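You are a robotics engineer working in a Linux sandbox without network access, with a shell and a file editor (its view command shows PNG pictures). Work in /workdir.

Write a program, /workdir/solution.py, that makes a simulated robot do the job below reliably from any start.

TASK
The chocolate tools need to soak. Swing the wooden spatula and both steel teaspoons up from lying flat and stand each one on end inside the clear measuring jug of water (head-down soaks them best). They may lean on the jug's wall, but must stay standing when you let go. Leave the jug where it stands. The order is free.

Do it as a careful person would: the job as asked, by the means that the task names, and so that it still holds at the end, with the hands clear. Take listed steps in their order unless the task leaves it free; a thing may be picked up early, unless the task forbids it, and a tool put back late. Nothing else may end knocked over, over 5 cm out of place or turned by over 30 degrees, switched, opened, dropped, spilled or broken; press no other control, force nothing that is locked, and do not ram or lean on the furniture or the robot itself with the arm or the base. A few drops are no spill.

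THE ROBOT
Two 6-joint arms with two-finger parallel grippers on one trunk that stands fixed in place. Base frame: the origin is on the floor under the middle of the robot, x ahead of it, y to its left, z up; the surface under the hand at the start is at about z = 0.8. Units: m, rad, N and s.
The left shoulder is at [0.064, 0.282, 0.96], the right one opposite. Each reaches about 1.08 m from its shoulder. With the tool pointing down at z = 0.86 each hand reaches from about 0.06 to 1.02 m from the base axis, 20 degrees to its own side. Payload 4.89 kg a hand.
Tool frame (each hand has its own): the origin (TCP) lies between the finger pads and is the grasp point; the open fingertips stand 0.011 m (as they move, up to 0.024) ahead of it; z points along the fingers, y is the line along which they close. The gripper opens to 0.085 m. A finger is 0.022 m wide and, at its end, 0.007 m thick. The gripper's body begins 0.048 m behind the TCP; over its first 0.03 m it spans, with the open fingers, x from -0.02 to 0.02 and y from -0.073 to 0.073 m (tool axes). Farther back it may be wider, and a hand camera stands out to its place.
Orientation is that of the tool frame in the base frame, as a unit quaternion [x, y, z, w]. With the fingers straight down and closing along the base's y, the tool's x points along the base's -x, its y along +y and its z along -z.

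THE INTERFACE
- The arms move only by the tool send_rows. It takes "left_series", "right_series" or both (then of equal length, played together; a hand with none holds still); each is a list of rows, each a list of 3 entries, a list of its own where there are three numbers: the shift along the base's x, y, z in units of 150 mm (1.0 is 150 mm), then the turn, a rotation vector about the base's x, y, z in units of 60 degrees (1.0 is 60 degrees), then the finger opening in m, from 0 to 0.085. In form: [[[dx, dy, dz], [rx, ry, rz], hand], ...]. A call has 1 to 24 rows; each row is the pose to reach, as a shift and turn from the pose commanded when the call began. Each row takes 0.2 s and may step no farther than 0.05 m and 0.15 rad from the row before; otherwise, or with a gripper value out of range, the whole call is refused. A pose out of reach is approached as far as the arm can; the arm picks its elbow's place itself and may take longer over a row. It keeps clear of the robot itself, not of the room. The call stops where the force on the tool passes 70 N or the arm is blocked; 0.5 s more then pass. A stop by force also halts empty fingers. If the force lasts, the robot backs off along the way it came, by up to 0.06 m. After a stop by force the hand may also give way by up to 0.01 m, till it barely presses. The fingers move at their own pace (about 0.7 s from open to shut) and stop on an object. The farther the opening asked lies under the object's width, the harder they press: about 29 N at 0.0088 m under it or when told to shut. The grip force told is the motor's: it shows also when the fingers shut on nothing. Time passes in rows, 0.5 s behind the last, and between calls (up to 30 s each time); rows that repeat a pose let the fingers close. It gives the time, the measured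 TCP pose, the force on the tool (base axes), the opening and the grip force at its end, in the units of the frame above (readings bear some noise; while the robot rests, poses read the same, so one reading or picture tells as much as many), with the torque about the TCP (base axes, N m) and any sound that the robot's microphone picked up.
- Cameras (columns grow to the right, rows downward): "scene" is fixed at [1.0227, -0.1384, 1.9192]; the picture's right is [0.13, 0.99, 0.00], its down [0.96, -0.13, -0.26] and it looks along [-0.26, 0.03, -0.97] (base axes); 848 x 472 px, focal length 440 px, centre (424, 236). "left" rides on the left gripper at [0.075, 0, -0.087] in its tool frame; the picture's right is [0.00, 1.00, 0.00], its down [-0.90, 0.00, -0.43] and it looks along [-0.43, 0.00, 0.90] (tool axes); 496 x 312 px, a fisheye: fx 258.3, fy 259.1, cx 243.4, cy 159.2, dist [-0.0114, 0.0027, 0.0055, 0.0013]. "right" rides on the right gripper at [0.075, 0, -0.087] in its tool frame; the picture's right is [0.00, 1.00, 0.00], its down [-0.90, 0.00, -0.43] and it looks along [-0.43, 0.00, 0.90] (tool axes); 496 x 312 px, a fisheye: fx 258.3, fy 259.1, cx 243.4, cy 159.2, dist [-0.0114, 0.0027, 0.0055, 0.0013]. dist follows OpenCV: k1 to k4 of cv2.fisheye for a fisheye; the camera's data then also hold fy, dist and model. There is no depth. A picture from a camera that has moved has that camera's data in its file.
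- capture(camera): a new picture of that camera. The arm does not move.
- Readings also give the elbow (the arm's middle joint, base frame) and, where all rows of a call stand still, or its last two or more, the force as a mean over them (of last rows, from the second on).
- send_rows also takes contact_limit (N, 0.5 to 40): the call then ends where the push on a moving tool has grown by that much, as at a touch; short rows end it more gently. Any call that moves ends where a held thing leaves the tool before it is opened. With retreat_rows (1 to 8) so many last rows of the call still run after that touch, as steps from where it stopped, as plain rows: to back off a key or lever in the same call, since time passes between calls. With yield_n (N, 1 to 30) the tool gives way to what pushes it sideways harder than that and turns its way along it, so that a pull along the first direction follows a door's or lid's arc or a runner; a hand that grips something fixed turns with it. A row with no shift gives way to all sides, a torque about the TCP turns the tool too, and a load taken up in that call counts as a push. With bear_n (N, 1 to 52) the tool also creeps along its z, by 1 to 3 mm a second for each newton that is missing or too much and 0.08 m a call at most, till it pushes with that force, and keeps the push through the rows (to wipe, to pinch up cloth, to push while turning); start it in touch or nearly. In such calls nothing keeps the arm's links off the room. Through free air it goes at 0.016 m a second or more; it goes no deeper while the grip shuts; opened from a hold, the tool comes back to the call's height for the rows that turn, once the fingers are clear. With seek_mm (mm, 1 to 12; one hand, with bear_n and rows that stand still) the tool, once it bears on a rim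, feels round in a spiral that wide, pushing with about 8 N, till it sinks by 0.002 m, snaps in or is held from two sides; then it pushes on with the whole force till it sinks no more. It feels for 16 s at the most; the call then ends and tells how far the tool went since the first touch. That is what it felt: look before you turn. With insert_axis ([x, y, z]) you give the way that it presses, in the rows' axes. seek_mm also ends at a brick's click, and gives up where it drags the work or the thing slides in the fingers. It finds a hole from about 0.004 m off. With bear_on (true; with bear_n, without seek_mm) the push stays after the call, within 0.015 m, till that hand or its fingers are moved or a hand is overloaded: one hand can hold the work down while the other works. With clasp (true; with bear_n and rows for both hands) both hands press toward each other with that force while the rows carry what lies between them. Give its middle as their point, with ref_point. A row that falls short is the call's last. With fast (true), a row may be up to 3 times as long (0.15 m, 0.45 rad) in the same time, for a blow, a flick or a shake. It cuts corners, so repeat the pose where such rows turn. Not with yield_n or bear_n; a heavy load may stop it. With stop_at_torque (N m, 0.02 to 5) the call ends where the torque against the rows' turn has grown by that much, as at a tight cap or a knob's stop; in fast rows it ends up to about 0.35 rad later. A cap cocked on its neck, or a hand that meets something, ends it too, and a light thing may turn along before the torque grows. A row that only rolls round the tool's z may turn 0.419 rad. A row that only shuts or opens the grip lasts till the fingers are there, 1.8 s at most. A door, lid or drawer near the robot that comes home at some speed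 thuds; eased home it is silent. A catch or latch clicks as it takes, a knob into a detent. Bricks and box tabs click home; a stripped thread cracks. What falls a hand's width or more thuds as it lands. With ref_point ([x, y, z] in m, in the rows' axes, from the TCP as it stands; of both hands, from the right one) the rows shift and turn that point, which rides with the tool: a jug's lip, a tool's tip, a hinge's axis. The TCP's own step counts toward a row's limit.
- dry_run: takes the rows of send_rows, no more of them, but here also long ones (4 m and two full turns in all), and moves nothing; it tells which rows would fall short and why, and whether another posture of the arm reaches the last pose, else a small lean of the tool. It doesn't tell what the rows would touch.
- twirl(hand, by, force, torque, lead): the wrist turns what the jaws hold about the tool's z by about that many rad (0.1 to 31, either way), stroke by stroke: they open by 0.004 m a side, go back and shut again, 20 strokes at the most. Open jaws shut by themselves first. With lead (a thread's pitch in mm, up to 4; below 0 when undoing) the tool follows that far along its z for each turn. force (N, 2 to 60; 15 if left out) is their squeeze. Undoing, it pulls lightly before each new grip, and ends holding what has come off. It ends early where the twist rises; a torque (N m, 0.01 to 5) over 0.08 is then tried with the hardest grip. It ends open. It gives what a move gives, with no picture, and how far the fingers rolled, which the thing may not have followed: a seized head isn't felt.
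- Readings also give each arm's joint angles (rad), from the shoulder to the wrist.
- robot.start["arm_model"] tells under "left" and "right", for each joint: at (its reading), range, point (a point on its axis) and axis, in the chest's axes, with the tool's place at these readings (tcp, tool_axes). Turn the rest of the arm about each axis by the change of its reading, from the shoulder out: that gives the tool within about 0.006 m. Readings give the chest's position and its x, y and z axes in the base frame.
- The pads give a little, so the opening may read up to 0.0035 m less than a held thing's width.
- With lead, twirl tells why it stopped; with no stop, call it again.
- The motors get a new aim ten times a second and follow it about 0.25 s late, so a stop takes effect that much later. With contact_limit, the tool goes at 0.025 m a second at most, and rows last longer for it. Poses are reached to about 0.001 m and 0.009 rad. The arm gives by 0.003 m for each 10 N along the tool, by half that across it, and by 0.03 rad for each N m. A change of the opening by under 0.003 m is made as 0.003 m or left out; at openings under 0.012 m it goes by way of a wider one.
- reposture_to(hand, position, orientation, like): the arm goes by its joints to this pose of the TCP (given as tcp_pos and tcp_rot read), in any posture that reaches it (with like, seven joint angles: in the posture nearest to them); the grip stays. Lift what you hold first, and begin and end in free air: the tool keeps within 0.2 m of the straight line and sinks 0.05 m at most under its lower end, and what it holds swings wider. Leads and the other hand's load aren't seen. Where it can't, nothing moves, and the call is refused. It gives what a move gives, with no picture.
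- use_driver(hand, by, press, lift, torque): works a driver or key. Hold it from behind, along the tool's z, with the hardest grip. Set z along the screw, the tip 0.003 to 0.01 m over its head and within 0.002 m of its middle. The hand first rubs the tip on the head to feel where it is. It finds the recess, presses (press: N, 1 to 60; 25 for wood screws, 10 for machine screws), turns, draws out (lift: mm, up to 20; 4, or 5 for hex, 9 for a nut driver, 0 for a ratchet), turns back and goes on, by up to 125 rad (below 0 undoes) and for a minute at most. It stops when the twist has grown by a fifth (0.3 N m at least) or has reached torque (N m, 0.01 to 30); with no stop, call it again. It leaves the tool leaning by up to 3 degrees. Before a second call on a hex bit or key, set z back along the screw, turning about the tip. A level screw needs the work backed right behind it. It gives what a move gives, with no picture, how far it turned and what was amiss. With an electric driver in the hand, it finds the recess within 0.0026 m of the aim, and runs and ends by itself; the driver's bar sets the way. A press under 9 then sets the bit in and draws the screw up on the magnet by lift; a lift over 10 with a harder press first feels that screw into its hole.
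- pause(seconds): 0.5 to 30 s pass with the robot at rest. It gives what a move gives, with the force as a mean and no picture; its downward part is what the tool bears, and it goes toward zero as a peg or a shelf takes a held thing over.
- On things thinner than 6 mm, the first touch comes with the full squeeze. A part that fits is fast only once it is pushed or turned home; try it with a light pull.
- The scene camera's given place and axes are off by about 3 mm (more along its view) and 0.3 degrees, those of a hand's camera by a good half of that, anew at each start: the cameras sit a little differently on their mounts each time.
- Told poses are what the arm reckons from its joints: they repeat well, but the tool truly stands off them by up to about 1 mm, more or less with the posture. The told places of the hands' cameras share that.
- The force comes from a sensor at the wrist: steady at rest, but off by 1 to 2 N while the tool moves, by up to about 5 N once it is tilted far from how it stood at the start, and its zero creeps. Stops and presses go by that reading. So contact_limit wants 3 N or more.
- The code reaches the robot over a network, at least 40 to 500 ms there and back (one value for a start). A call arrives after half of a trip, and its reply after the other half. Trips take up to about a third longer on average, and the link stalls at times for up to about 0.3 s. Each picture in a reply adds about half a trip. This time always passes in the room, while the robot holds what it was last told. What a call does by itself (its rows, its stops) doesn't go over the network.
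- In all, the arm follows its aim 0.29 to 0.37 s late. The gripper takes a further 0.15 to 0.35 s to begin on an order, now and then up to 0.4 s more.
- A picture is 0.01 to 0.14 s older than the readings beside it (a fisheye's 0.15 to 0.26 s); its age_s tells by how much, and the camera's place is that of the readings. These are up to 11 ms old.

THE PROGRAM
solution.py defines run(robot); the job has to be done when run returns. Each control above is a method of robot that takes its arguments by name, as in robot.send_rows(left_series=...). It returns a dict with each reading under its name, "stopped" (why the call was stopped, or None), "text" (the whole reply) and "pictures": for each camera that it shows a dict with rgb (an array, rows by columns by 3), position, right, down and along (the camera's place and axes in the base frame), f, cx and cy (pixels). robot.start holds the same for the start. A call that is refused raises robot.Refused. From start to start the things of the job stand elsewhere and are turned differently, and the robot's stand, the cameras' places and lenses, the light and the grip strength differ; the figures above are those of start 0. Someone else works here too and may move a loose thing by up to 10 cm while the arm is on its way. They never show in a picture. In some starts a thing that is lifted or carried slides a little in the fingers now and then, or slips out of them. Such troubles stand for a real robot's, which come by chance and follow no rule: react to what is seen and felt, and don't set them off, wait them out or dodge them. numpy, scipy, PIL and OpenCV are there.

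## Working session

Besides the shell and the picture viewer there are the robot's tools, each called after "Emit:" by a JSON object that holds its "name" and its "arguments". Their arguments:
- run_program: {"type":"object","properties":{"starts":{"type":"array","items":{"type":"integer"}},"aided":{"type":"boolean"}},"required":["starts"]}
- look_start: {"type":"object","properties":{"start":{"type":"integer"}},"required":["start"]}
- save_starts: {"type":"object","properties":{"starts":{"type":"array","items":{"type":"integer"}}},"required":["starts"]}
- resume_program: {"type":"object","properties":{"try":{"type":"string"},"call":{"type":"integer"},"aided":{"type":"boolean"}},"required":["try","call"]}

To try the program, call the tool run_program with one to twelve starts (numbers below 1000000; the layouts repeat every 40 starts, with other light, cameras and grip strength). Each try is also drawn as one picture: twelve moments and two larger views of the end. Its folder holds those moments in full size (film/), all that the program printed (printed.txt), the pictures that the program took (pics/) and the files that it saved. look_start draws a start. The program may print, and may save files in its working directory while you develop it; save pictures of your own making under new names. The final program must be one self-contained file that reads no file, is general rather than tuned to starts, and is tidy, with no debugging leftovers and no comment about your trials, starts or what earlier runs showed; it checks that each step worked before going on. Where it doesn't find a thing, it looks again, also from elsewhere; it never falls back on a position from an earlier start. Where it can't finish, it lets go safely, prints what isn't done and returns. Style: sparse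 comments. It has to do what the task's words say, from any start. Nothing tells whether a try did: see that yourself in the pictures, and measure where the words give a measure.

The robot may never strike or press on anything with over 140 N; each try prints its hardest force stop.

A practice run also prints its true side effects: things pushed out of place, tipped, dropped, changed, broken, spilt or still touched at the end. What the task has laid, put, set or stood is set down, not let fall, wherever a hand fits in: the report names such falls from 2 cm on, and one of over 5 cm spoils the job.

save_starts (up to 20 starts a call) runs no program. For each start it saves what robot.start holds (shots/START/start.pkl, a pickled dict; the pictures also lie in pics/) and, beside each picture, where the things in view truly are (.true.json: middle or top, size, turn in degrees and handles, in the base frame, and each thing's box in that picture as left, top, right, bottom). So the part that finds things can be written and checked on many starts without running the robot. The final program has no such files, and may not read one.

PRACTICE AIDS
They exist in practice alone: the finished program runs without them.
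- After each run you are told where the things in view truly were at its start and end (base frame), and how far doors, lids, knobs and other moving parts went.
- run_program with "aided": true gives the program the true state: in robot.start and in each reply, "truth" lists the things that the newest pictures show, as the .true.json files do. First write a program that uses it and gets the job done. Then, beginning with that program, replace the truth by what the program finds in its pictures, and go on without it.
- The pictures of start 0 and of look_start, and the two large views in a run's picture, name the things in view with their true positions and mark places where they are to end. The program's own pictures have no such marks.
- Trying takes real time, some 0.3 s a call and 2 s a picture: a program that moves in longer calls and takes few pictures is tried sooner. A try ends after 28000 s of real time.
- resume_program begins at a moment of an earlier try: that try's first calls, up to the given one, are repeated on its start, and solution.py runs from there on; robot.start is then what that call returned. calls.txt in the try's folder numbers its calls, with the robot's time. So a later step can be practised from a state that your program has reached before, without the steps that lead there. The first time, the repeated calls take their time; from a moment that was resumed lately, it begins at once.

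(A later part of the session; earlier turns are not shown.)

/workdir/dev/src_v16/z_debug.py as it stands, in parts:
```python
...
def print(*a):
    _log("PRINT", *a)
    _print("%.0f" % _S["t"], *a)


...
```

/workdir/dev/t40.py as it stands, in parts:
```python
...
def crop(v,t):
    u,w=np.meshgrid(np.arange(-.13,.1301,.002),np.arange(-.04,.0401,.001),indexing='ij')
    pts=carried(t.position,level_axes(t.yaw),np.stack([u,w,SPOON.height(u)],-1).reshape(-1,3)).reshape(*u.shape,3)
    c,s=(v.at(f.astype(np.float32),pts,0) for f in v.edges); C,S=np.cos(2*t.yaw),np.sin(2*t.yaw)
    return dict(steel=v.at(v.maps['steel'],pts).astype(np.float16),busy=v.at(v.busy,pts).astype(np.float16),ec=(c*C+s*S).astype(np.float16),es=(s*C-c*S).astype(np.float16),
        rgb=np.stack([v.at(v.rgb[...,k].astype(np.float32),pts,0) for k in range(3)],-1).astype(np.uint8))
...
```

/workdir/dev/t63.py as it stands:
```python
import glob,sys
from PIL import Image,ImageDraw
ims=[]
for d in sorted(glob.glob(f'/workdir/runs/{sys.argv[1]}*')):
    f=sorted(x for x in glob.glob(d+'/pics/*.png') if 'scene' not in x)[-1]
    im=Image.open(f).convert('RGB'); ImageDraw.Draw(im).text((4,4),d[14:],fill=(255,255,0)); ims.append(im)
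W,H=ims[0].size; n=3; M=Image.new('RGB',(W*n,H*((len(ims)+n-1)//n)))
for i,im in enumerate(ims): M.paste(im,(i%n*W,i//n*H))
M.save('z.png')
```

View /workdir/dev/z.png

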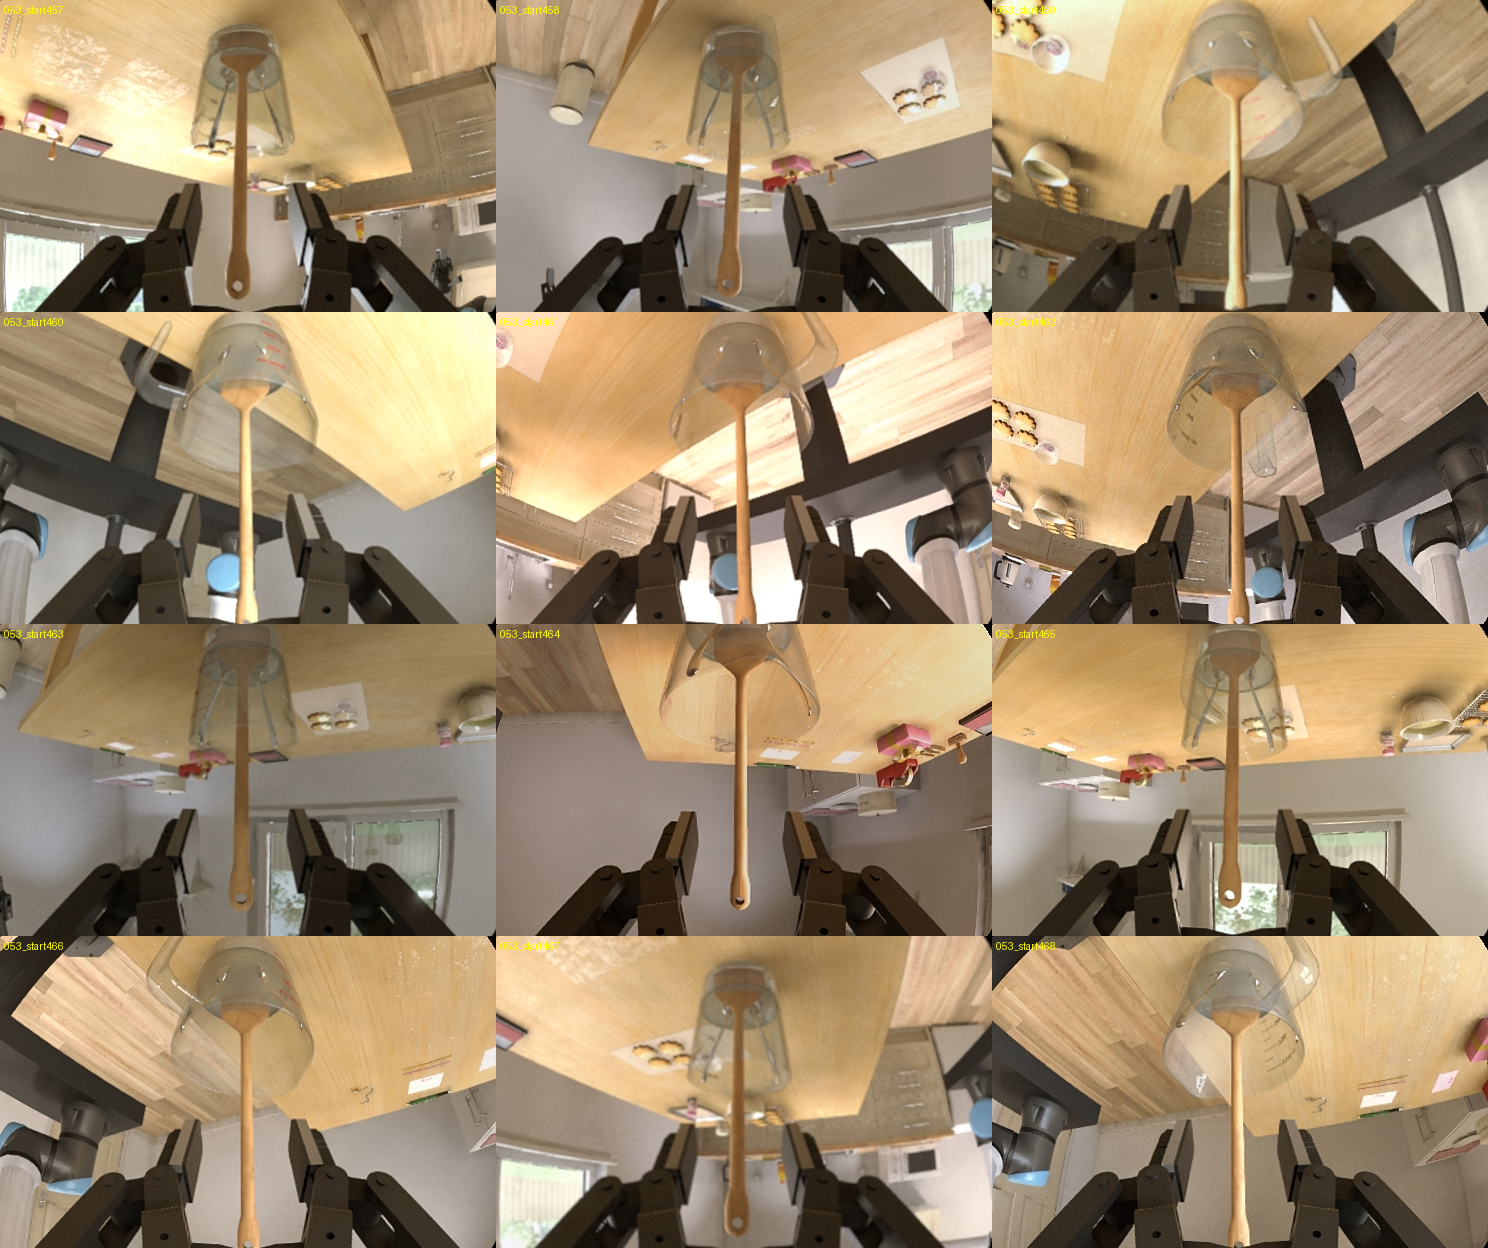

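View /workdir/runs/053_start468/film.png

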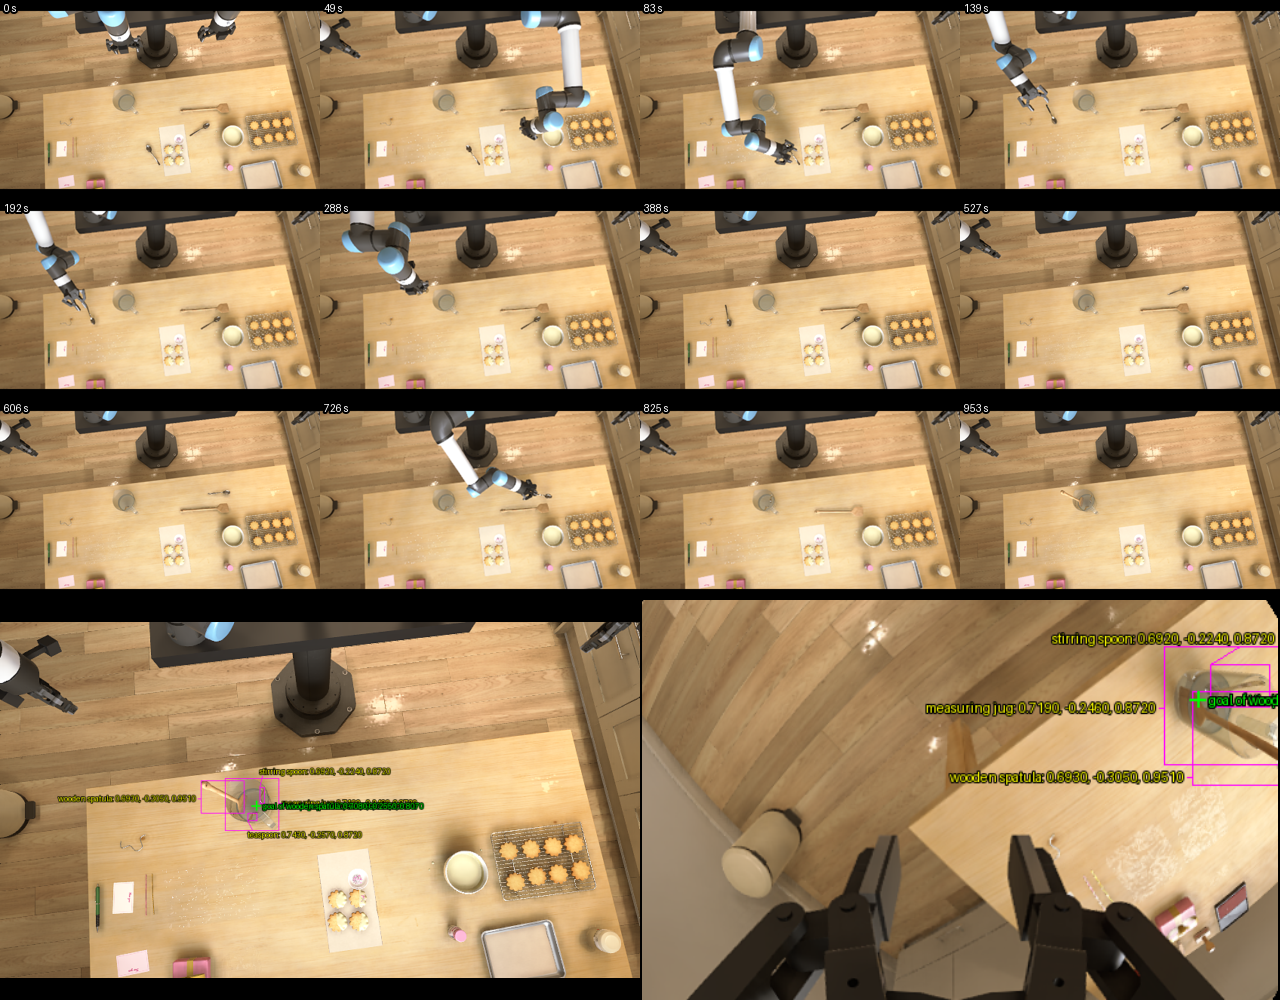

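Emit:
{"name": "run_program", "arguments": {"starts": [469,470,471,472,473,474,475,476,477,478,479,480]}}

```text
start 469: the program ran to its end; ended at 723 s after 434 calls; force stops 0; side effects: none; picture: runs/054_start469/film.png
truly, at the start (base frame, m): stirring spoon middle [1.088, 0.173, 0.807], turned 121.0 degrees; measuring jug middle [0.699, -0.238, 0.872], turned -62.0 degrees; teaspoon middle [1.066, -0.173, 0.807], turned -66.0 degrees; wooden spatula middle [0.801, 0.082, 0.806], turned 37.0 degrees
truly, at the end (base frame, m): stirring spoon middle [0.659, -0.243, 0.871], turned 29.0 degrees; measuring jug middle [0.699, -0.238, 0.872], turned -62.0 degrees; teaspoon middle [0.721, -0.245, 0.872], turned 140.0 degrees; wooden spatula middle [0.689, -0.172, 0.95], turned -88.0 degrees
truly, parts that move: ink pad lid turns from 0 (shut) to 178 (open) degrees: 178 at the start, 178 to 178 on the way, 178 at the end
Trying again: the teaspoon has rolled in the fingers
Trying again: the teaspoon has rolled in the fingers
Backing off: the right hand did not arrive (stopped in row 3 (right hand): the held thing left the tool; the commanded pose is now the measured one)
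Trying again: the right hand did not arrive (stopped in row 3 (right hand): the held thing left the tool; the commanded pose is now the measured one)
Trying again: the right hand did not arrive (stopped in row 3 (right hand): the held thing left the tool; the commanded pose is now the measured one)
The spatula and both teaspoons stand in the jug.

start 470: the program ran to its end; ended at 451 s after 292 calls; force stops 0; side effects: none; picture: runs/054_start470/film.png
truly, at the start (base frame, m): stirring spoon middle [1.088, 0.164, 0.807], turned 100.0 degrees; measuring jug middle [0.659, -0.17, 0.872], turned 2.0 degrees; teaspoon middle [1.014, -0.169, 0.807], turned 164.0 degrees; wooden spatula middle [0.682, 0.143, 0.806], turned 128.0 degrees
truly, at the end (base frame, m): stirring spoon middle [0.621, -0.195, 0.872], turned 66.0 degrees; measuring jug middle [0.659, -0.169, 0.872], turned 2.0 degrees; teaspoon middle [0.677, -0.166, 0.872], turned -165.0 degrees; wooden spatula middle [0.618, -0.125, 0.95], turned -61.0 degrees
Trying again: no teaspoon within reach at [1.1  0.17 0.8 ]
The spatula and both teaspoons stand in the jug.

start 471: the program ran to its end; ended at 311 s after 200 calls; force stops 0; side effects: none; picture: runs/054_start471/film.png
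truly, at the start (base frame, m): stirring spoon middle [0.936, 0.2, 0.807], turned 122.0 degrees; measuring jug middle [0.607, -0.295, 0.872], turned -139.0 degrees; teaspoon middle [0.827, -0.091, 0.807], turned 36.0 degrees; wooden spatula middle [0.652, 0.112, 0.806], turned -50.0 degrees
truly, at the end (base frame, m): stirring spoon middle [0.587, -0.301, 0.872], turned 23.0 degrees; measuring jug middle [0.607, -0.295, 0.872], turned -139.0 degrees; teaspoon middle [0.646, -0.304, 0.872], turned 134.0 degrees; wooden spatula middle [0.618, -0.234, 0.951], turned -92.0 degrees
The spatula and both teaspoons stand in the jug.

start 472: the program ran to its end; ended at 268 s after 175 calls; force stops 0; side effects: none; picture: runs/054_start472/film.png
truly, at the start (base frame, m): stirring spoon middle [1.085, 0.263, 0.807], turned 11.0 degrees; measuring jug middle [0.81, -0.031, 0.872], turned -69.0 degrees; teaspoon middle [1.011, -0.071, 0.807], turned -164.0 degrees; wooden spatula middle [0.741, 0.205, 0.806], turned 16.0 degrees
truly, at the end (base frame, m): stirring spoon middle [0.804, -0.053, 0.872], turned 91.0 degrees; measuring jug middle [0.81, -0.031, 0.872], turned -69.0 degrees; teaspoon middle [0.838, -0.003, 0.872], turned -154.0 degrees; wooden spatula middle [0.758, 0.005, 0.95], turned -18.0 degrees
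The spatula and both teaspoons stand in the jug.

start 473: the program ran to its end; ended at 489 s after 306 calls; force stops 0; side effects: none; picture: runs/054_start473/film.png
truly, at the start (base frame, m): stirring spoon middle [1.015, 0.15, 0.807], turned 106.0 degrees; measuring jug middle [0.878, -0.005, 0.872], turned 5.0 degrees; teaspoon middle [0.944, -0.214, 0.807], turned -25.0 degrees; wooden spatula middle [0.72, 0.207, 0.806], turned 49.0 degrees
truly, at the end (base frame, m): stirring spoon middle [0.886, -0.031, 0.872], turned 126.0 degrees; measuring jug middle [0.878, -0.005, 0.872], turned 5.0 degrees; teaspoon middle [0.897, 0.008, 0.872], turned -160.0 degrees; wooden spatula middle [0.808, 0.003, 0.95], turned -8.0 degrees
Trying again: the left hand did not arrive (stopped in row 13 (left hand): the held thing left the tool; the commanded pose is now the measured one)
Trying again: the teaspoon has rolled in the fingers
Trying again: the right hand did not arrive (stopped in row 3 (right hand): the held thing left the tool; the commanded pose is now the measured one)
The spatula and both teaspoons stand in the jug.

start 474: the program ran to its end; ended at 475 s after 252 calls; force stops 0; side effects: none; picture: runs/054_start474/film.png
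truly, at the start (base frame, m): stirring spoon middle [1.011, 0.096, 0.807], turned -3.0 degrees; measuring jug middle [0.688, 0.051, 0.872], turned 175.0 degrees; teaspoon middle [0.868, -0.154, 0.807], turned 59.0 degrees; wooden spatula middle [0.621, 0.313, 0.806], turned -84.0 degrees
truly, at the end (base frame, m): stirring spoon middle [0.679, 0.041, 0.867], turned 17.0 degrees; measuring jug middle [0.688, 0.051, 0.872], turned 175.0 degrees; teaspoon middle [0.735, 0.065, 0.872], turned -157.0 degrees; wooden spatula middle [0.724, 0.003, 0.951], turned 113.0 degrees
Trying again: the left hand did not arrive (stopped in row 5 (left hand): the held thing left the tool; the commanded pose is now the measured one)
The spatula and both teaspoons stand in the jug.

start 475: the program ran to its end; ended at 413 s after 256 calls; force stops 0; side effects: none; picture: runs/054_start475/film.png
truly, at the start (base frame, m): stirring spoon middle [1.048, 0.085, 0.807], turned -169.0 degrees; measuring jug middle [0.754, -0.328, 0.872], turned 108.0 degrees; teaspoon middle [0.949, -0.213, 0.807], turned 85.0 degrees; wooden spatula middle [0.766, 0.066, 0.806], turned -37.0 degrees
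truly, at the end (base frame, m): stirring spoon middle [0.739, -0.314, 0.872], turned -45.0 degrees; measuring jug middle [0.754, -0.328, 0.872], turned 108.0 degrees; teaspoon middle [0.794, -0.347, 0.872], turned 177.0 degrees; wooden spatula middle [0.734, -0.388, 0.951], turned 65.0 degrees
Trying again: missed the teaspoon
The spatula and both teaspoons stand in the jug.

start 476: the program ran to its end; ended at 425 s after 246 calls; force stops 0; side effects: none; picture: runs/054_start476/film.png
truly, at the start (base frame, m): stirring spoon middle [0.827, 0.393, 0.807], turned -102.0 degrees; measuring jug middle [0.661, -0.243, 0.872], turned 142.0 degrees; teaspoon middle [1.031, -0.272, 0.807], turned 97.0 degrees; wooden spatula middle [0.691, 0.091, 0.806], turned -65.0 degrees
truly, at the end (base frame, m): stirring spoon middle [0.657, -0.284, 0.872], turned 55.0 degrees; measuring jug middle [0.661, -0.243, 0.872], turned 141.0 degrees; teaspoon middle [0.706, -0.25, 0.872], turned 178.0 degrees; wooden spatula middle [0.647, -0.206, 0.95], turned -60.0 degrees
truly, parts that move: ink pad lid turns from 0 (shut) to 178 (open) degrees: 178 at the start, 178 to 178 on the way, 178 at the end; peg jaw turns from 0 (shut) to 14 (open) degrees: -0 at the start, -0 to -0 on the way, -0 at the end
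The spatula and both teaspoons stand in the jug.

start 477: the program ran to its end; ended at 481 s after 271 calls; force stops 0; side effects: none; picture: runs/054_start477/film.png
truly, at the start (base frame, m): stirring spoon middle [0.952, 0.225, 0.807], turned 17.0 degrees; measuring jug middle [0.676, -0.201, 0.872], turned 112.0 degrees; teaspoon middle [1.027, -0.071, 0.807], turned -10.0 degrees; wooden spatula middle [0.729, 0.369, 0.806], turned -102.0 degrees
truly, at the end (base frame, m): stirring spoon middle [0.676, -0.251, 0.872], turned 73.0 degrees; measuring jug middle [0.676, -0.201, 0.872], turned 112.0 degrees; teaspoon middle [0.717, -0.215, 0.872], turned 175.0 degrees; wooden spatula middle [0.649, -0.176, 0.951], turned -49.0 degrees
truly, parts that move: ink pad lid turns from 0 (shut) to 178 (open) degrees: 178 at the start, 178 to 178 on the way, 178 at the end
Trying again: the left hand did not arrive (stopped in row 4 (left hand): the held thing left the tool; the commanded pose is now the measured one)
Trying again: the left hand did not arrive (stopped in row 3 (left hand): the held thing left the tool; the commanded pose is now the measured one)
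Trying again: the left hand did not arrive (stopped in row 3 (left hand): the held thing left the tool; the commanded pose is now the measured one)
The spatula and both teaspoons stand in the jug.

start 478: the program ran to its end; ended at 287 s after 199 calls; force stops 0; side effects: none; picture: runs/054_start478/film.png
truly, at the start (base frame, m): stirring spoon middle [0.867, 0.159, 0.807], turned -111.0 degrees; measuring jug middle [0.687, -0.29, 0.872], turned 27.0 degrees; teaspoon middle [0.864, -0.187, 0.807], turned -66.0 degrees; wooden spatula middle [0.703, 0.424, 0.806], turned 85.0 degrees
truly, at the end (base frame, m): stirring spoon middle [0.657, -0.265, 0.872], turned -57.0 degrees; measuring jug middle [0.687, -0.29, 0.872], turned 27.0 degrees; teaspoon middle [0.71, -0.294, 0.872], turned -179.0 degrees; wooden spatula middle [0.659, -0.347, 0.951], turned 69.0 degrees
The spatula and both teaspoons stand in the jug.

start 479: the program ran to its end; ended at 278 s after 192 calls; force stops 0; side effects: none; picture: runs/054_start479/film.png
truly, at the start (base frame, m): stirring spoon middle [0.818, 0.385, 0.807], turned -89.0 degrees; measuring jug middle [0.609, -0.055, 0.872], turned -2.0 degrees; teaspoon middle [0.9, -0.146, 0.807], turned -45.0 degrees; wooden spatula middle [0.634, 0.166, 0.806], turned 24.0 degrees
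truly, at the end (base frame, m): stirring spoon middle [0.587, -0.089, 0.872], turned 74.0 degrees; measuring jug middle [0.609, -0.055, 0.872], turned -2.0 degrees; teaspoon middle [0.629, -0.043, 0.872], turned -159.0 degrees; wooden spatula middle [0.552, -0.023, 0.95], turned -41.0 degrees
The spatula and both teaspoons stand in the jug.

start 480: the program ran to its end; ended at 457 s after 286 calls; force stops 0; side effects: none; picture: runs/054_start480/film.png
truly, at the start (base frame, m): stirring spoon middle [1.002, 0.149, 0.807], turned -149.0 degrees; measuring jug middle [0.713, -0.133, 0.872], turned 130.0 degrees; teaspoon middle [1.075, -0.215, 0.807], turned 5.0 degrees; wooden spatula middle [0.738, 0.145, 0.806], turned -145.0 degrees
truly, at the end (base frame, m): stirring spoon middle [0.715, -0.179, 0.872], turned 62.0 degrees; measuring jug middle [0.713, -0.133, 0.872], turned 130.0 degrees; teaspoon middle [0.757, -0.14, 0.872], turned -157.0 degrees; wooden spatula middle [0.689, -0.104, 0.951], turned -48.0 degrees
Trying again: the teaspoon has rolled in the fingers
Trying again: the teaspoon has rolled in the fingers
Trying again: no spatula to take hold of at [ 1.28 -0.46  0.8 ]
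The spatula and both teaspoons stand in the jug.
```

```bash
cd /workdir/dev; python t63.py 054; python - <<'EOF'
import glob
from PIL import Image
d='/workdir/runs/054_start474'
fs=sorted(glob.glob(d+'/pics/*.png'),key=lambda s:int(s.split('/')[-1].split('_')[0]))
print([f.split('/')[-1] for f in fs])
fs=[f for f in fs if 'scene' not in f][-9:]
M=Image.new('RGB',(496*3,312*3))
for i,f in enumerate(fs): M.paste(Image.open(f).convert('RGB'),(i%3*496,i//3*312))
M.save('z2.png')
EOF
```

```text
['000_scene.png', '000_left.png', '000_right.png', '002_scene.png', '009_left.png', '017_right.png', '039_right.png', '050_right.png', '063_right.png', '068_scene.png', '074_left.png', '079_left.png', '098_scene.png', '105_left.png', '112_left.png', '134_scene.png', '140_left.png', '159_scene.png', '165_left.png', '184_left.png', '202_left.png', '220_left.png', '229_left.png', '240_left.png', '247_scene.png', '251_left.png', '272_left.png', '281_left.png', '287_left.png']
```

View /workdir/dev/z.png

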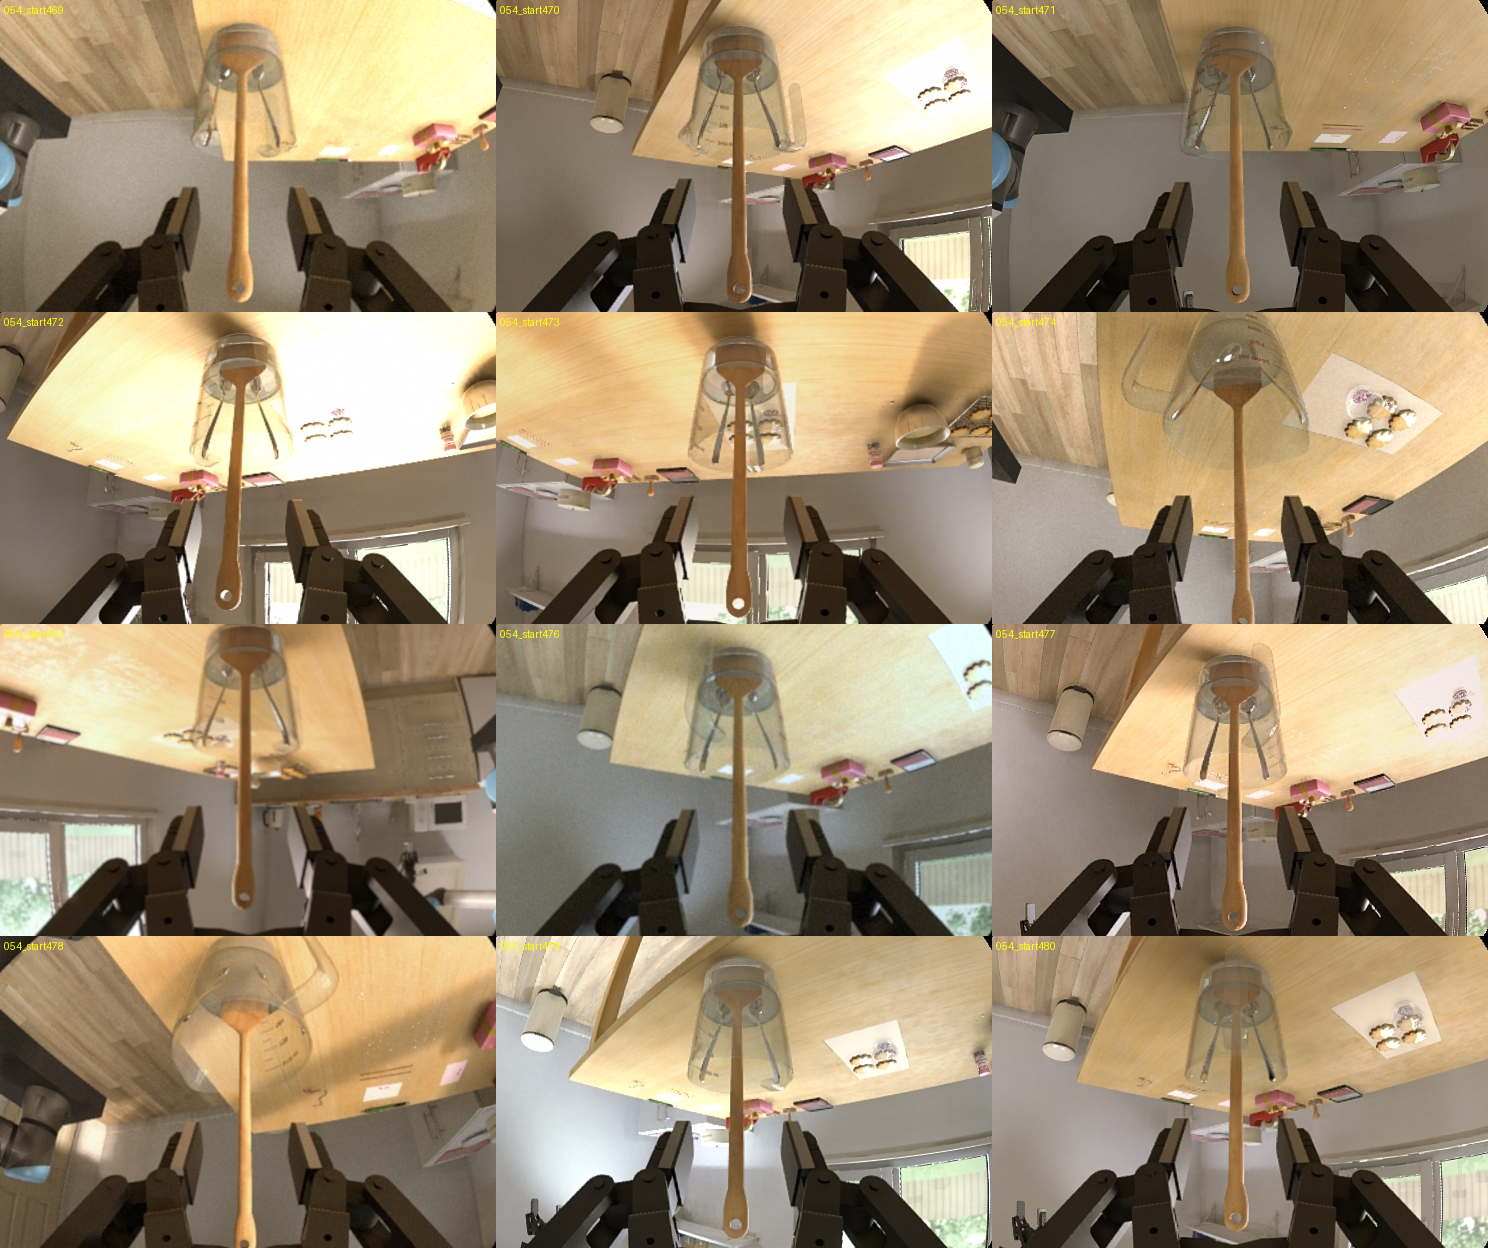

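View /workdir/dev/z2.png

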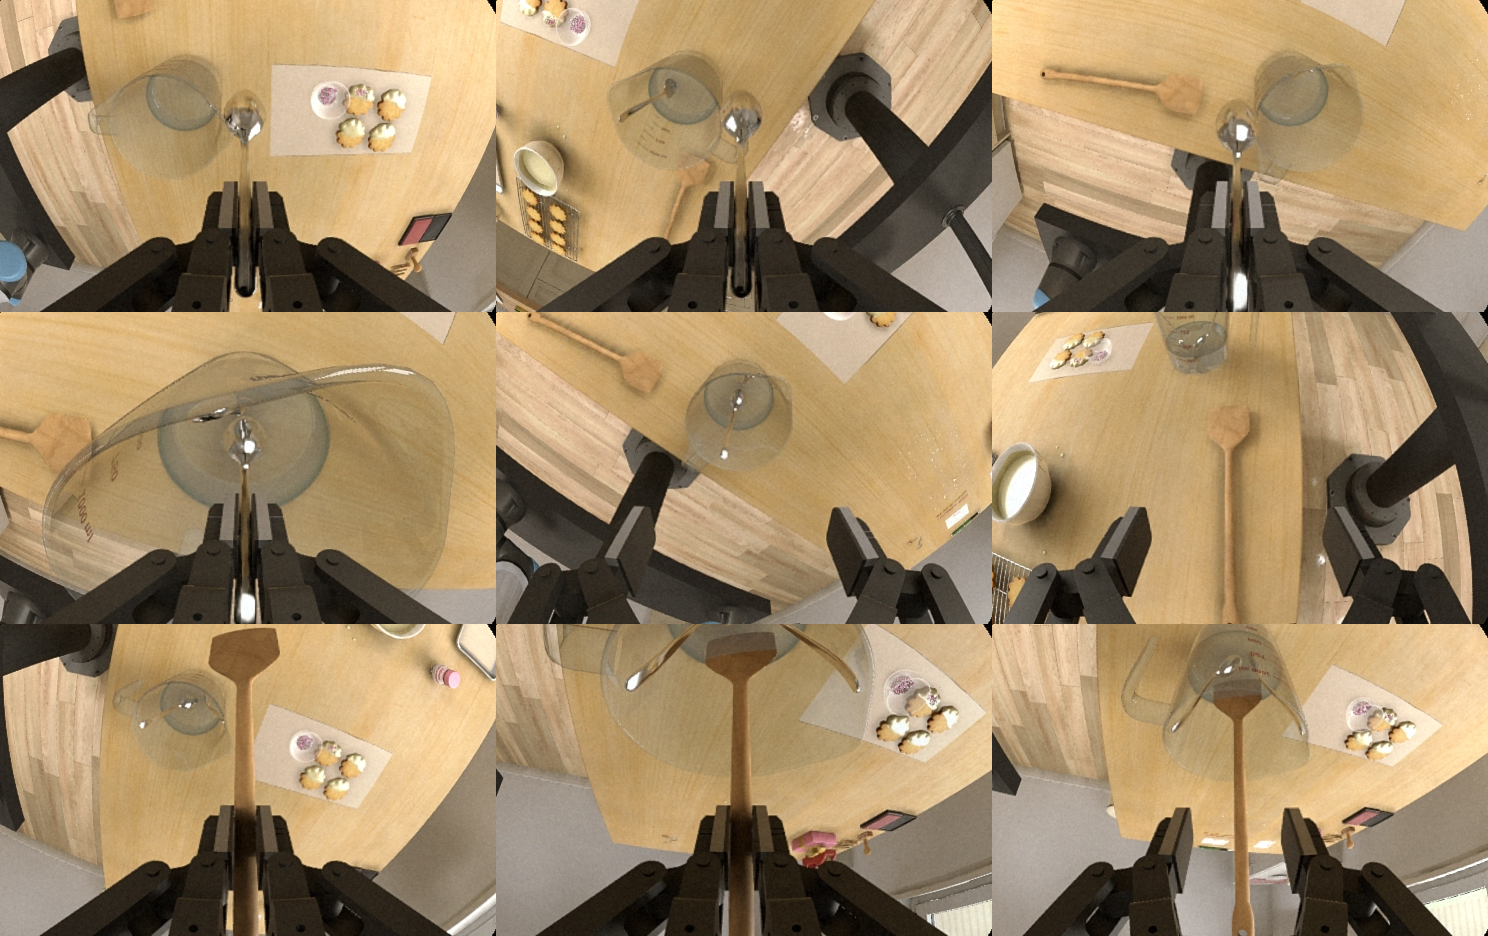

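Emit:
{"name": "run_program", "arguments": {"starts": [481,482,483,484,485,486,487,488,489,490,491,492]}}

```text
start 481: the program ran to its end; ended at 508 s after 291 calls; force stops 0; side effects: none; picture: runs/055_start481/film.png
truly, at the start (base frame, m): stirring spoon middle [1.082, 0.175, 0.807], turned -124.0 degrees; measuring jug middle [0.775, 0.019, 0.872], turned -139.0 degrees; teaspoon middle [0.942, -0.148, 0.807], turned 146.0 degrees; wooden spatula middle [0.746, 0.299, 0.806], turned -23.0 degrees
truly, at the end (base frame, m): stirring spoon middle [0.777, -0.006, 0.872], turned 49.0 degrees; measuring jug middle [0.775, 0.019, 0.872], turned -139.0 degrees; teaspoon middle [0.822, 0.026, 0.872], turned -162.0 degrees; wooden spatula middle [0.754, 0.065, 0.94], turned -45.0 degrees
Trying again: missed the teaspoon
The spatula and both teaspoons stand in the jug.

start 482: the program ran to its end; ended at 543 s after 378 calls; force stops 0; side effects: none; picture: runs/055_start482/film.png
truly, at the start (base frame, m): stirring spoon middle [0.971, 0.15, 0.807], turned -63.0 degrees; measuring jug middle [0.692, -0.068, 0.872], turned 45.0 degrees; teaspoon middle [1.016, -0.16, 0.807], turned -73.0 degrees; wooden spatula middle [0.749, 0.212, 0.806], turned 27.0 degrees
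truly, at the end (base frame, m): stirring spoon middle [0.715, -0.094, 0.872], turned 155.0 degrees; measuring jug middle [0.692, -0.068, 0.872], turned 45.0 degrees; teaspoon middle [0.681, -0.041, 0.872], turned -87.0 degrees; wooden spatula middle [0.631, -0.087, 0.95], turned 10.0 degrees
truly, parts that move: ink pad lid turns from 0 (shut) to 178 (open) degrees: 178 at the start, 178 to 178 on the way, 178 at the end
Trying again: the teaspoon has rolled in the fingers
Trying again: the left hand did not arrive (stopped in row 3 (left hand): the held thing left the tool; the commanded pose is now the measured one)
Trying again: the teaspoon has rolled in the fingers
Trying again: the teaspoon has rolled in the fingers
The spatula and both teaspoons stand in the jug.

start 483: the program ran to its end; ended at 933 s after 524 calls; force stops 0; side effects: none; picture: runs/055_start483/film.png
truly, at the start (base frame, m): stirring spoon middle [0.85, 0.317, 0.807], turned -54.0 degrees; measuring jug middle [0.746, -0.274, 0.872], turned 82.0 degrees; teaspoon middle [1.05, -0.157, 0.807], turned -33.0 degrees; wooden spatula middle [0.622, 0.422, 0.806], turned -86.0 degrees
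truly, at the end (base frame, m): stirring spoon middle [0.724, -0.265, 0.871], turned -50.0 degrees; measuring jug middle [0.746, -0.274, 0.872], turned 82.0 degrees; teaspoon middle [0.78, -0.284, 0.871], turned 179.0 degrees; wooden spatula middle [0.711, -0.329, 0.95], turned 51.0 degrees
truly, parts that move: ink pad lid turns from 0 (shut) to 178 (open) degrees: 178 at the start, 178 to 178 on the way, 178 at the end; peg jaw turns from 0 (shut) to 14 (open) degrees: -0 at the start, -0 to -0 on the way, -0 at the end
Trying again: the left hand did not arrive (stopped in row 3 (left hand): the held thing left the tool; the commanded pose is now the measured one)
Trying again: the left hand did not arrive (stopped in row 3 (left hand): the held thing left the tool; the commanded pose is now the measured one)
Trying again: the left hand did not arrive (stopped in row 3 (left hand): the held thing left the tool; the commanded pose is now the measured one)
Trying again: the right hand did not arrive (stopped in row 3 (right hand): the held thing left the tool; the commanded pose is now the measured one)
Trying again: the teaspoon has rolled in the fingers
Backing off: the right hand did not arrive (stopped in row 3 (right hand): the held thing left the tool; the commanded pose is now the measured one)
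The spatula and both teaspoons stand in the jug.

start 484: the program ran to its end; ended at 358 s after 211 calls; force stops 0; side effects: none; picture: runs/055_start484/film.png
truly, at the start (base frame, m): stirring spoon middle [0.835, 0.155, 0.807], turned -39.0 degrees; measuring jug middle [0.689, -0.153, 0.872], turned -140.0 degrees; teaspoon middle [0.994, -0.214, 0.807], turned 32.0 degrees; wooden spatula middle [0.667, 0.146, 0.806], turned -75.0 degrees
truly, at the end (base frame, m): stirring spoon middle [0.732, -0.16, 0.872], turned 147.0 degrees; measuring jug middle [0.689, -0.153, 0.872], turned -140.0 degrees; teaspoon middle [0.704, -0.11, 0.872], turned -87.0 degrees; wooden spatula middle [0.651, -0.161, 0.951], turned 21.0 degrees
Trying again: the right hand did not arrive (stopped in row 17 (right hand): the held thing left the tool; the commanded pose is now the measured one)
Trying again: the teaspoon has rolled in the fingers
The spatula and both teaspoons stand in the jug.

start 485: the program ran to its end; ended at 354 s after 222 calls; force stops 0; side effects: none; picture: runs/055_start485/film.png
truly, at the start (base frame, m): stirring spoon middle [0.979, 0.176, 0.807], turned -165.0 degrees; measuring jug middle [0.816, -0.284, 0.872], turned -74.0 degrees; teaspoon middle [0.964, -0.135, 0.807], turned 165.0 degrees; wooden spatula middle [0.679, 0.247, 0.806], turned 93.0 degrees
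truly, at the end (base frame, m): stirring spoon middle [0.805, -0.306, 0.872], turned 75.0 degrees; measuring jug middle [0.816, -0.284, 0.872], turned -74.0 degrees; teaspoon middle [0.845, -0.269, 0.871], turned 175.0 degrees; wooden spatula middle [0.772, -0.237, 0.95], turned -37.0 degrees
The spatula and both teaspoons stand in the jug.

start 486: the program ran to its end; ended at 318 s after 196 calls; force stops 0; side effects: none; picture: runs/055_start486/film.png
truly, at the start (base frame, m): stirring spoon middle [0.991, 0.155, 0.807], turned -40.0 degrees; measuring jug middle [0.623, -0.173, 0.872], turned 141.0 degrees; teaspoon middle [1.029, -0.149, 0.807], turned 13.0 degrees; wooden spatula middle [0.569, 0.102, 0.806], turned -90.0 degrees
truly, at the end (base frame, m): stirring spoon middle [0.622, -0.216, 0.872], turned 79.0 degrees; measuring jug middle [0.623, -0.173, 0.872], turned 141.0 degrees; teaspoon middle [0.663, -0.178, 0.87], turned -169.0 degrees; wooden spatula middle [0.599, -0.144, 0.95], turned -45.0 degrees
truly, parts that move: ink pad lid turns from 0 (shut) to 178 (open) degrees: 178 at the start, 178 to 178 on the way, 178 at the end
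The spatula and both teaspoons stand in the jug.

start 487: the program ran to its end; ended at 347 s after 198 calls; force stops 0; side effects: none; picture: runs/055_start487/film.png
truly, at the start (base frame, m): stirring spoon middle [0.932, 0.118, 0.807], turned 15.0 degrees; measuring jug middle [0.732, -0.101, 0.872], turned 89.0 degrees; teaspoon middle [0.902, -0.216, 0.807], turned -12.0 degrees; wooden spatula middle [0.676, 0.17, 0.806], turned -54.0 degrees
truly, at the end (base frame, m): stirring spoon middle [0.761, -0.132, 0.872], turned 156.0 degrees; measuring jug middle [0.732, -0.101, 0.872], turned 89.0 degrees; teaspoon middle [0.73, -0.08, 0.872], turned -95.0 degrees; wooden spatula middle [0.688, -0.141, 0.951], turned 31.0 degrees
Backing off: no clear way for the left arm
The spatula and both teaspoons stand in the jug.

start 488: the program ran to its end; ended at 371 s after 228 calls; force stops 0; side effects: none; picture: runs/055_start488/film.png
truly, at the start (base frame, m): stirring spoon middle [1.059, 0.123, 0.807], turned 32.0 degrees; measuring jug middle [0.717, -0.144, 0.872], turned -18.0 degrees; teaspoon middle [1.055, -0.235, 0.807], turned 171.0 degrees; wooden spatula middle [0.812, 0.171, 0.806], turned -109.0 degrees
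truly, at the end (base frame, m): stirring spoon middle [0.695, -0.175, 0.872], turned 64.0 degrees; measuring jug middle [0.717, -0.144, 0.872], turned -18.0 degrees; teaspoon middle [0.738, -0.135, 0.872], turned -165.0 degrees; wooden spatula middle [0.676, -0.095, 0.95], turned -59.0 degrees
Trying again: the right hand did not arrive (stopped in row 6 (right hand): the held thing left the tool; the commanded pose is now the measured one)
The spatula and both teaspoons stand in the jug.

start 489: the program ran to its end; ended at 341 s after 197 calls; force stops 0; side effects: none; picture: runs/055_start489/film.png
truly, at the start (base frame, m): stirring spoon middle [1.031, 0.115, 0.807], turned 173.0 degrees; measuring jug middle [0.79, -0.107, 0.872], turned -49.0 degrees; teaspoon middle [0.963, -0.218, 0.807], turned -131.0 degrees; wooden spatula middle [0.727, 0.245, 0.806], turned -69.0 degrees
truly, at the end (base frame, m): stirring spoon middle [0.815, -0.089, 0.872], turned -167.0 degrees; measuring jug middle [0.79, -0.107, 0.872], turned -49.0 degrees; teaspoon middle [0.783, -0.132, 0.872], turned 81.0 degrees; wooden spatula middle [0.735, -0.071, 0.94], turned -32.0 degrees
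The spatula and both teaspoons stand in the jug.

start 490: the program ran to its end; ended at 475 s after 269 calls; force stops 0; side effects: none; picture: runs/055_start490/film.png
truly, at the start (base frame, m): stirring spoon middle [1.024, 0.247, 0.807], turned -19.0 degrees; measuring jug middle [0.826, -0.117, 0.872], turned 79.0 degrees; teaspoon middle [1.042, -0.11, 0.807], turned -58.0 degrees; wooden spatula middle [0.759, 0.153, 0.806], turned 22.0 degrees
truly, at the end (base frame, m): stirring spoon middle [0.857, -0.122, 0.872], turned -175.0 degrees; measuring jug middle [0.826, -0.117, 0.872], turned 79.0 degrees; teaspoon middle [0.833, -0.165, 0.872], turned 110.0 degrees; wooden spatula middle [0.777, -0.108, 0.951], turned -22.0 degrees
The spatula and both teaspoons stand in the jug.

start 491: the program ran to its end; ended at 304 s after 199 calls; force stops 0; side effects: none; picture: runs/055_start491/film.png
truly, at the start (base frame, m): stirring spoon middle [0.957, 0.087, 0.807], turned -40.0 degrees; measuring jug middle [0.735, -0.133, 0.872], turned -112.0 degrees; teaspoon middle [0.957, -0.196, 0.807], turned 162.0 degrees; wooden spatula middle [0.732, 0.19, 0.806], turned 51.0 degrees
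truly, at the end (base frame, m): stirring spoon middle [0.717, -0.094, 0.871], turned -46.0 degrees; measuring jug middle [0.735, -0.133, 0.872], turned -112.0 degrees; teaspoon middle [0.775, -0.115, 0.872], turned -172.0 degrees; wooden spatula middle [0.726, -0.168, 0.951], turned 75.0 degrees
The spatula and both teaspoons stand in the jug.

start 492: the program ran to its end; ended at 559 s after 337 calls; force stops 0; side effects: none; picture: runs/055_start492/film.png
truly, at the start (base frame, m): stirring spoon middle [1.056, 0.214, 0.807], turned 3.0 degrees; measuring jug middle [0.669, -0.052, 0.872], turned 25.0 degrees; teaspoon middle [1.001, -0.117, 0.807], turned -51.0 degrees; wooden spatula middle [0.664, 0.284, 0.806], turned -25.0 degrees
truly, at the end (base frame, m): stirring spoon middle [0.651, -0.087, 0.869], turned 80.0 degrees; measuring jug middle [0.669, -0.052, 0.872], turned 25.0 degrees; teaspoon middle [0.688, -0.049, 0.87], turned -161.0 degrees; wooden spatula middle [0.616, -0.026, 0.95], turned -40.0 degrees
truly, parts that move: ink pad lid turns from 0 (shut) to 178 (open) degrees: 178 at the start, 178 to 178 on the way, 178 at the end
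Trying again: the teaspoon has rolled in the fingers
Trying again: the right hand did not arrive (stopped in row 3 (right hand): the held thing left the tool; the commanded pose is now the measured one)
Trying again: the left hand did not arrive (stopped in row 3 (left hand): the held thing left the tool; the commanded pose is now the measured one)
Trying again: the left hand did not arrive (stopped in row 3 (left hand): the held thing left the tool; the commanded pose is now the measured one)
The spatula and both teaspoons stand in the jug.
```

Emit:
{"name": "run_program", "arguments": {"starts": [493,494,495,496]}}

```text
start 493: the program ran to its end; ended at 283 s after 195 calls; force stops 0; side effects: none; picture: runs/056_start493/film.png
truly, at the start (base frame, m): stirring spoon middle [0.868, 0.117, 0.807], turned -51.0 degrees; measuring jug middle [0.653, -0.205, 0.872], turned -50.0 degrees; teaspoon middle [1.109, -0.274, 0.807], turned -162.0 degrees; wooden spatula middle [0.711, 0.174, 0.806], turned -74.0 degrees
truly, at the end (base frame, m): stirring spoon middle [0.673, -0.212, 0.872], turned 154.0 degrees; measuring jug middle [0.653, -0.205, 0.872], turned -50.0 degrees; teaspoon middle [0.65, -0.158, 0.872], turned -98.0 degrees; wooden spatula middle [0.592, -0.192, 0.951], turned 4.0 degrees
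truly, parts that move: ink pad lid turns from 0 (shut) to 178 (open) degrees: 178 at the start, 178 to 178 on the way, 178 at the end
The spatula and both teaspoons stand in the jug.

start 494: the program ran to its end; ended at 308 s after 197 calls; force stops 0; side effects: none; picture: runs/056_start494/film.png
truly, at the start (base frame, m): stirring spoon middle [0.902, 0.08, 0.807], turned -151.0 degrees; measuring jug middle [0.671, -0.223, 0.872], turned 177.0 degrees; teaspoon middle [0.858, -0.19, 0.807], turned 31.0 degrees; wooden spatula middle [0.647, 0.333, 0.806], turned -144.0 degrees
truly, at the end (base frame, m): stirring spoon middle [0.712, -0.248, 0.872], turned 134.0 degrees; measuring jug middle [0.671, -0.223, 0.872], turned 177.0 degrees; teaspoon middle [0.658, -0.244, 0.872], turned 40.0 degrees; wooden spatula middle [0.687, -0.173, 0.95], turned -91.0 degrees
The spatula and both teaspoons stand in the jug.

start 495: the program ran to its end; ended at 316 s after 199 calls; force stops 0; side effects: none; picture: runs/056_start495/film.png
truly, at the start (base frame, m): stirring spoon middle [0.82, 0.155, 0.807], turned -111.0 degrees; measuring jug middle [0.667, -0.16, 0.872], turned 61.0 degrees; teaspoon middle [0.999, -0.157, 0.807], turned -176.0 degrees; wooden spatula middle [0.589, 0.139, 0.806], turned 111.0 degrees
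truly, at the end (base frame, m): stirring spoon middle [0.636, -0.145, 0.872], turned -53.0 degrees; measuring jug middle [0.667, -0.16, 0.872], turned 61.0 degrees; teaspoon middle [0.694, -0.168, 0.872], turned -172.0 degrees; wooden spatula middle [0.673, -0.224, 0.951], turned 112.0 degrees
truly, parts that move: ink pad lid turns from 0 (shut) to 178 (open) degrees: 178 at the start, 178 to 178 on the way, 178 at the end
The spatula and both teaspoons stand in the jug.

start 496: the program ran to its end; ended at 293 s after 188 calls; force stops 0; side effects: none; picture: runs/056_start496/film.png
truly, at the start (base frame, m): stirring spoon middle [1.084, 0.099, 0.807], turned -173.0 degrees; measuring jug middle [0.732, -0.158, 0.872], turned 1.0 degrees; teaspoon middle [0.923, -0.26, 0.807], turned 30.0 degrees; wooden spatula middle [0.729, 0.096, 0.806], turned 127.0 degrees
truly, at the end (base frame, m): stirring spoon middle [0.744, -0.175, 0.871], turned 146.0 degrees; measuring jug middle [0.732, -0.158, 0.872], turned 1.0 degrees; teaspoon middle [0.717, -0.119, 0.873], turned -83.0 degrees; wooden spatula middle [0.679, -0.194, 0.949], turned 40.0 degrees
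The spatula and both teaspoons stand in the jug.
```

```bash
cd /workdir/dev; python - <<'EOF'
import glob
from PIL import Image,ImageDraw
ims=[]
for d in sorted(glob.glob('/workdir/runs/05[56]*')):
    f=sorted(x for x in glob.glob(d+'/pics/*.png') if 'scene' not in x)[-1]
    im=Image.open(f).convert('RGB'); ImageDraw.Draw(im).text((4,4),d[14:],fill=(255,255,0)); ims.append(im)
W,H=ims[0].size; n=4; M=Image.new('RGB',(W*n,H*4))
for i,im in enumerate(ims): M.paste(im,(i%n*W,i//n*H))
M.save('z.png')
a,b=[Image.open(f'/workdir/runs/055_start{s}/film.png').convert('RGB') for s in (481,489)]
M=Image.new('RGB',(1280,800)); M.paste(a.crop((0,600,1280,1000)),(0,0)); M.paste(b.crop((0,600,1280,1000)),(0,400)); M.save('z2.png')
EOF
cd ../runs; for d in 053* 054* 055* 056*; do echo $d $(grep -c "left the tool\|lost the" $d/printed.txt) $(grep -c rolled $d/printed.txt) $(grep -c missed $d/printed.txt); done | awk '{a+=$2;b+=$3;c+=$4; if($2>0)na++; if($3>0)nb++; if($4>0)nc++; if($2+$3+$4>0)n++} END{print NR,"slips",a,na,"rolls",b,nb,"missed",c,nc,"any",n}'; md5sum ../solution.py
```

```text
40 slips 32 14 rolls 21 10 missed 6 6 any 19
b70ae63c910408a1282cf48cd8f0a403  ../solution.py
```

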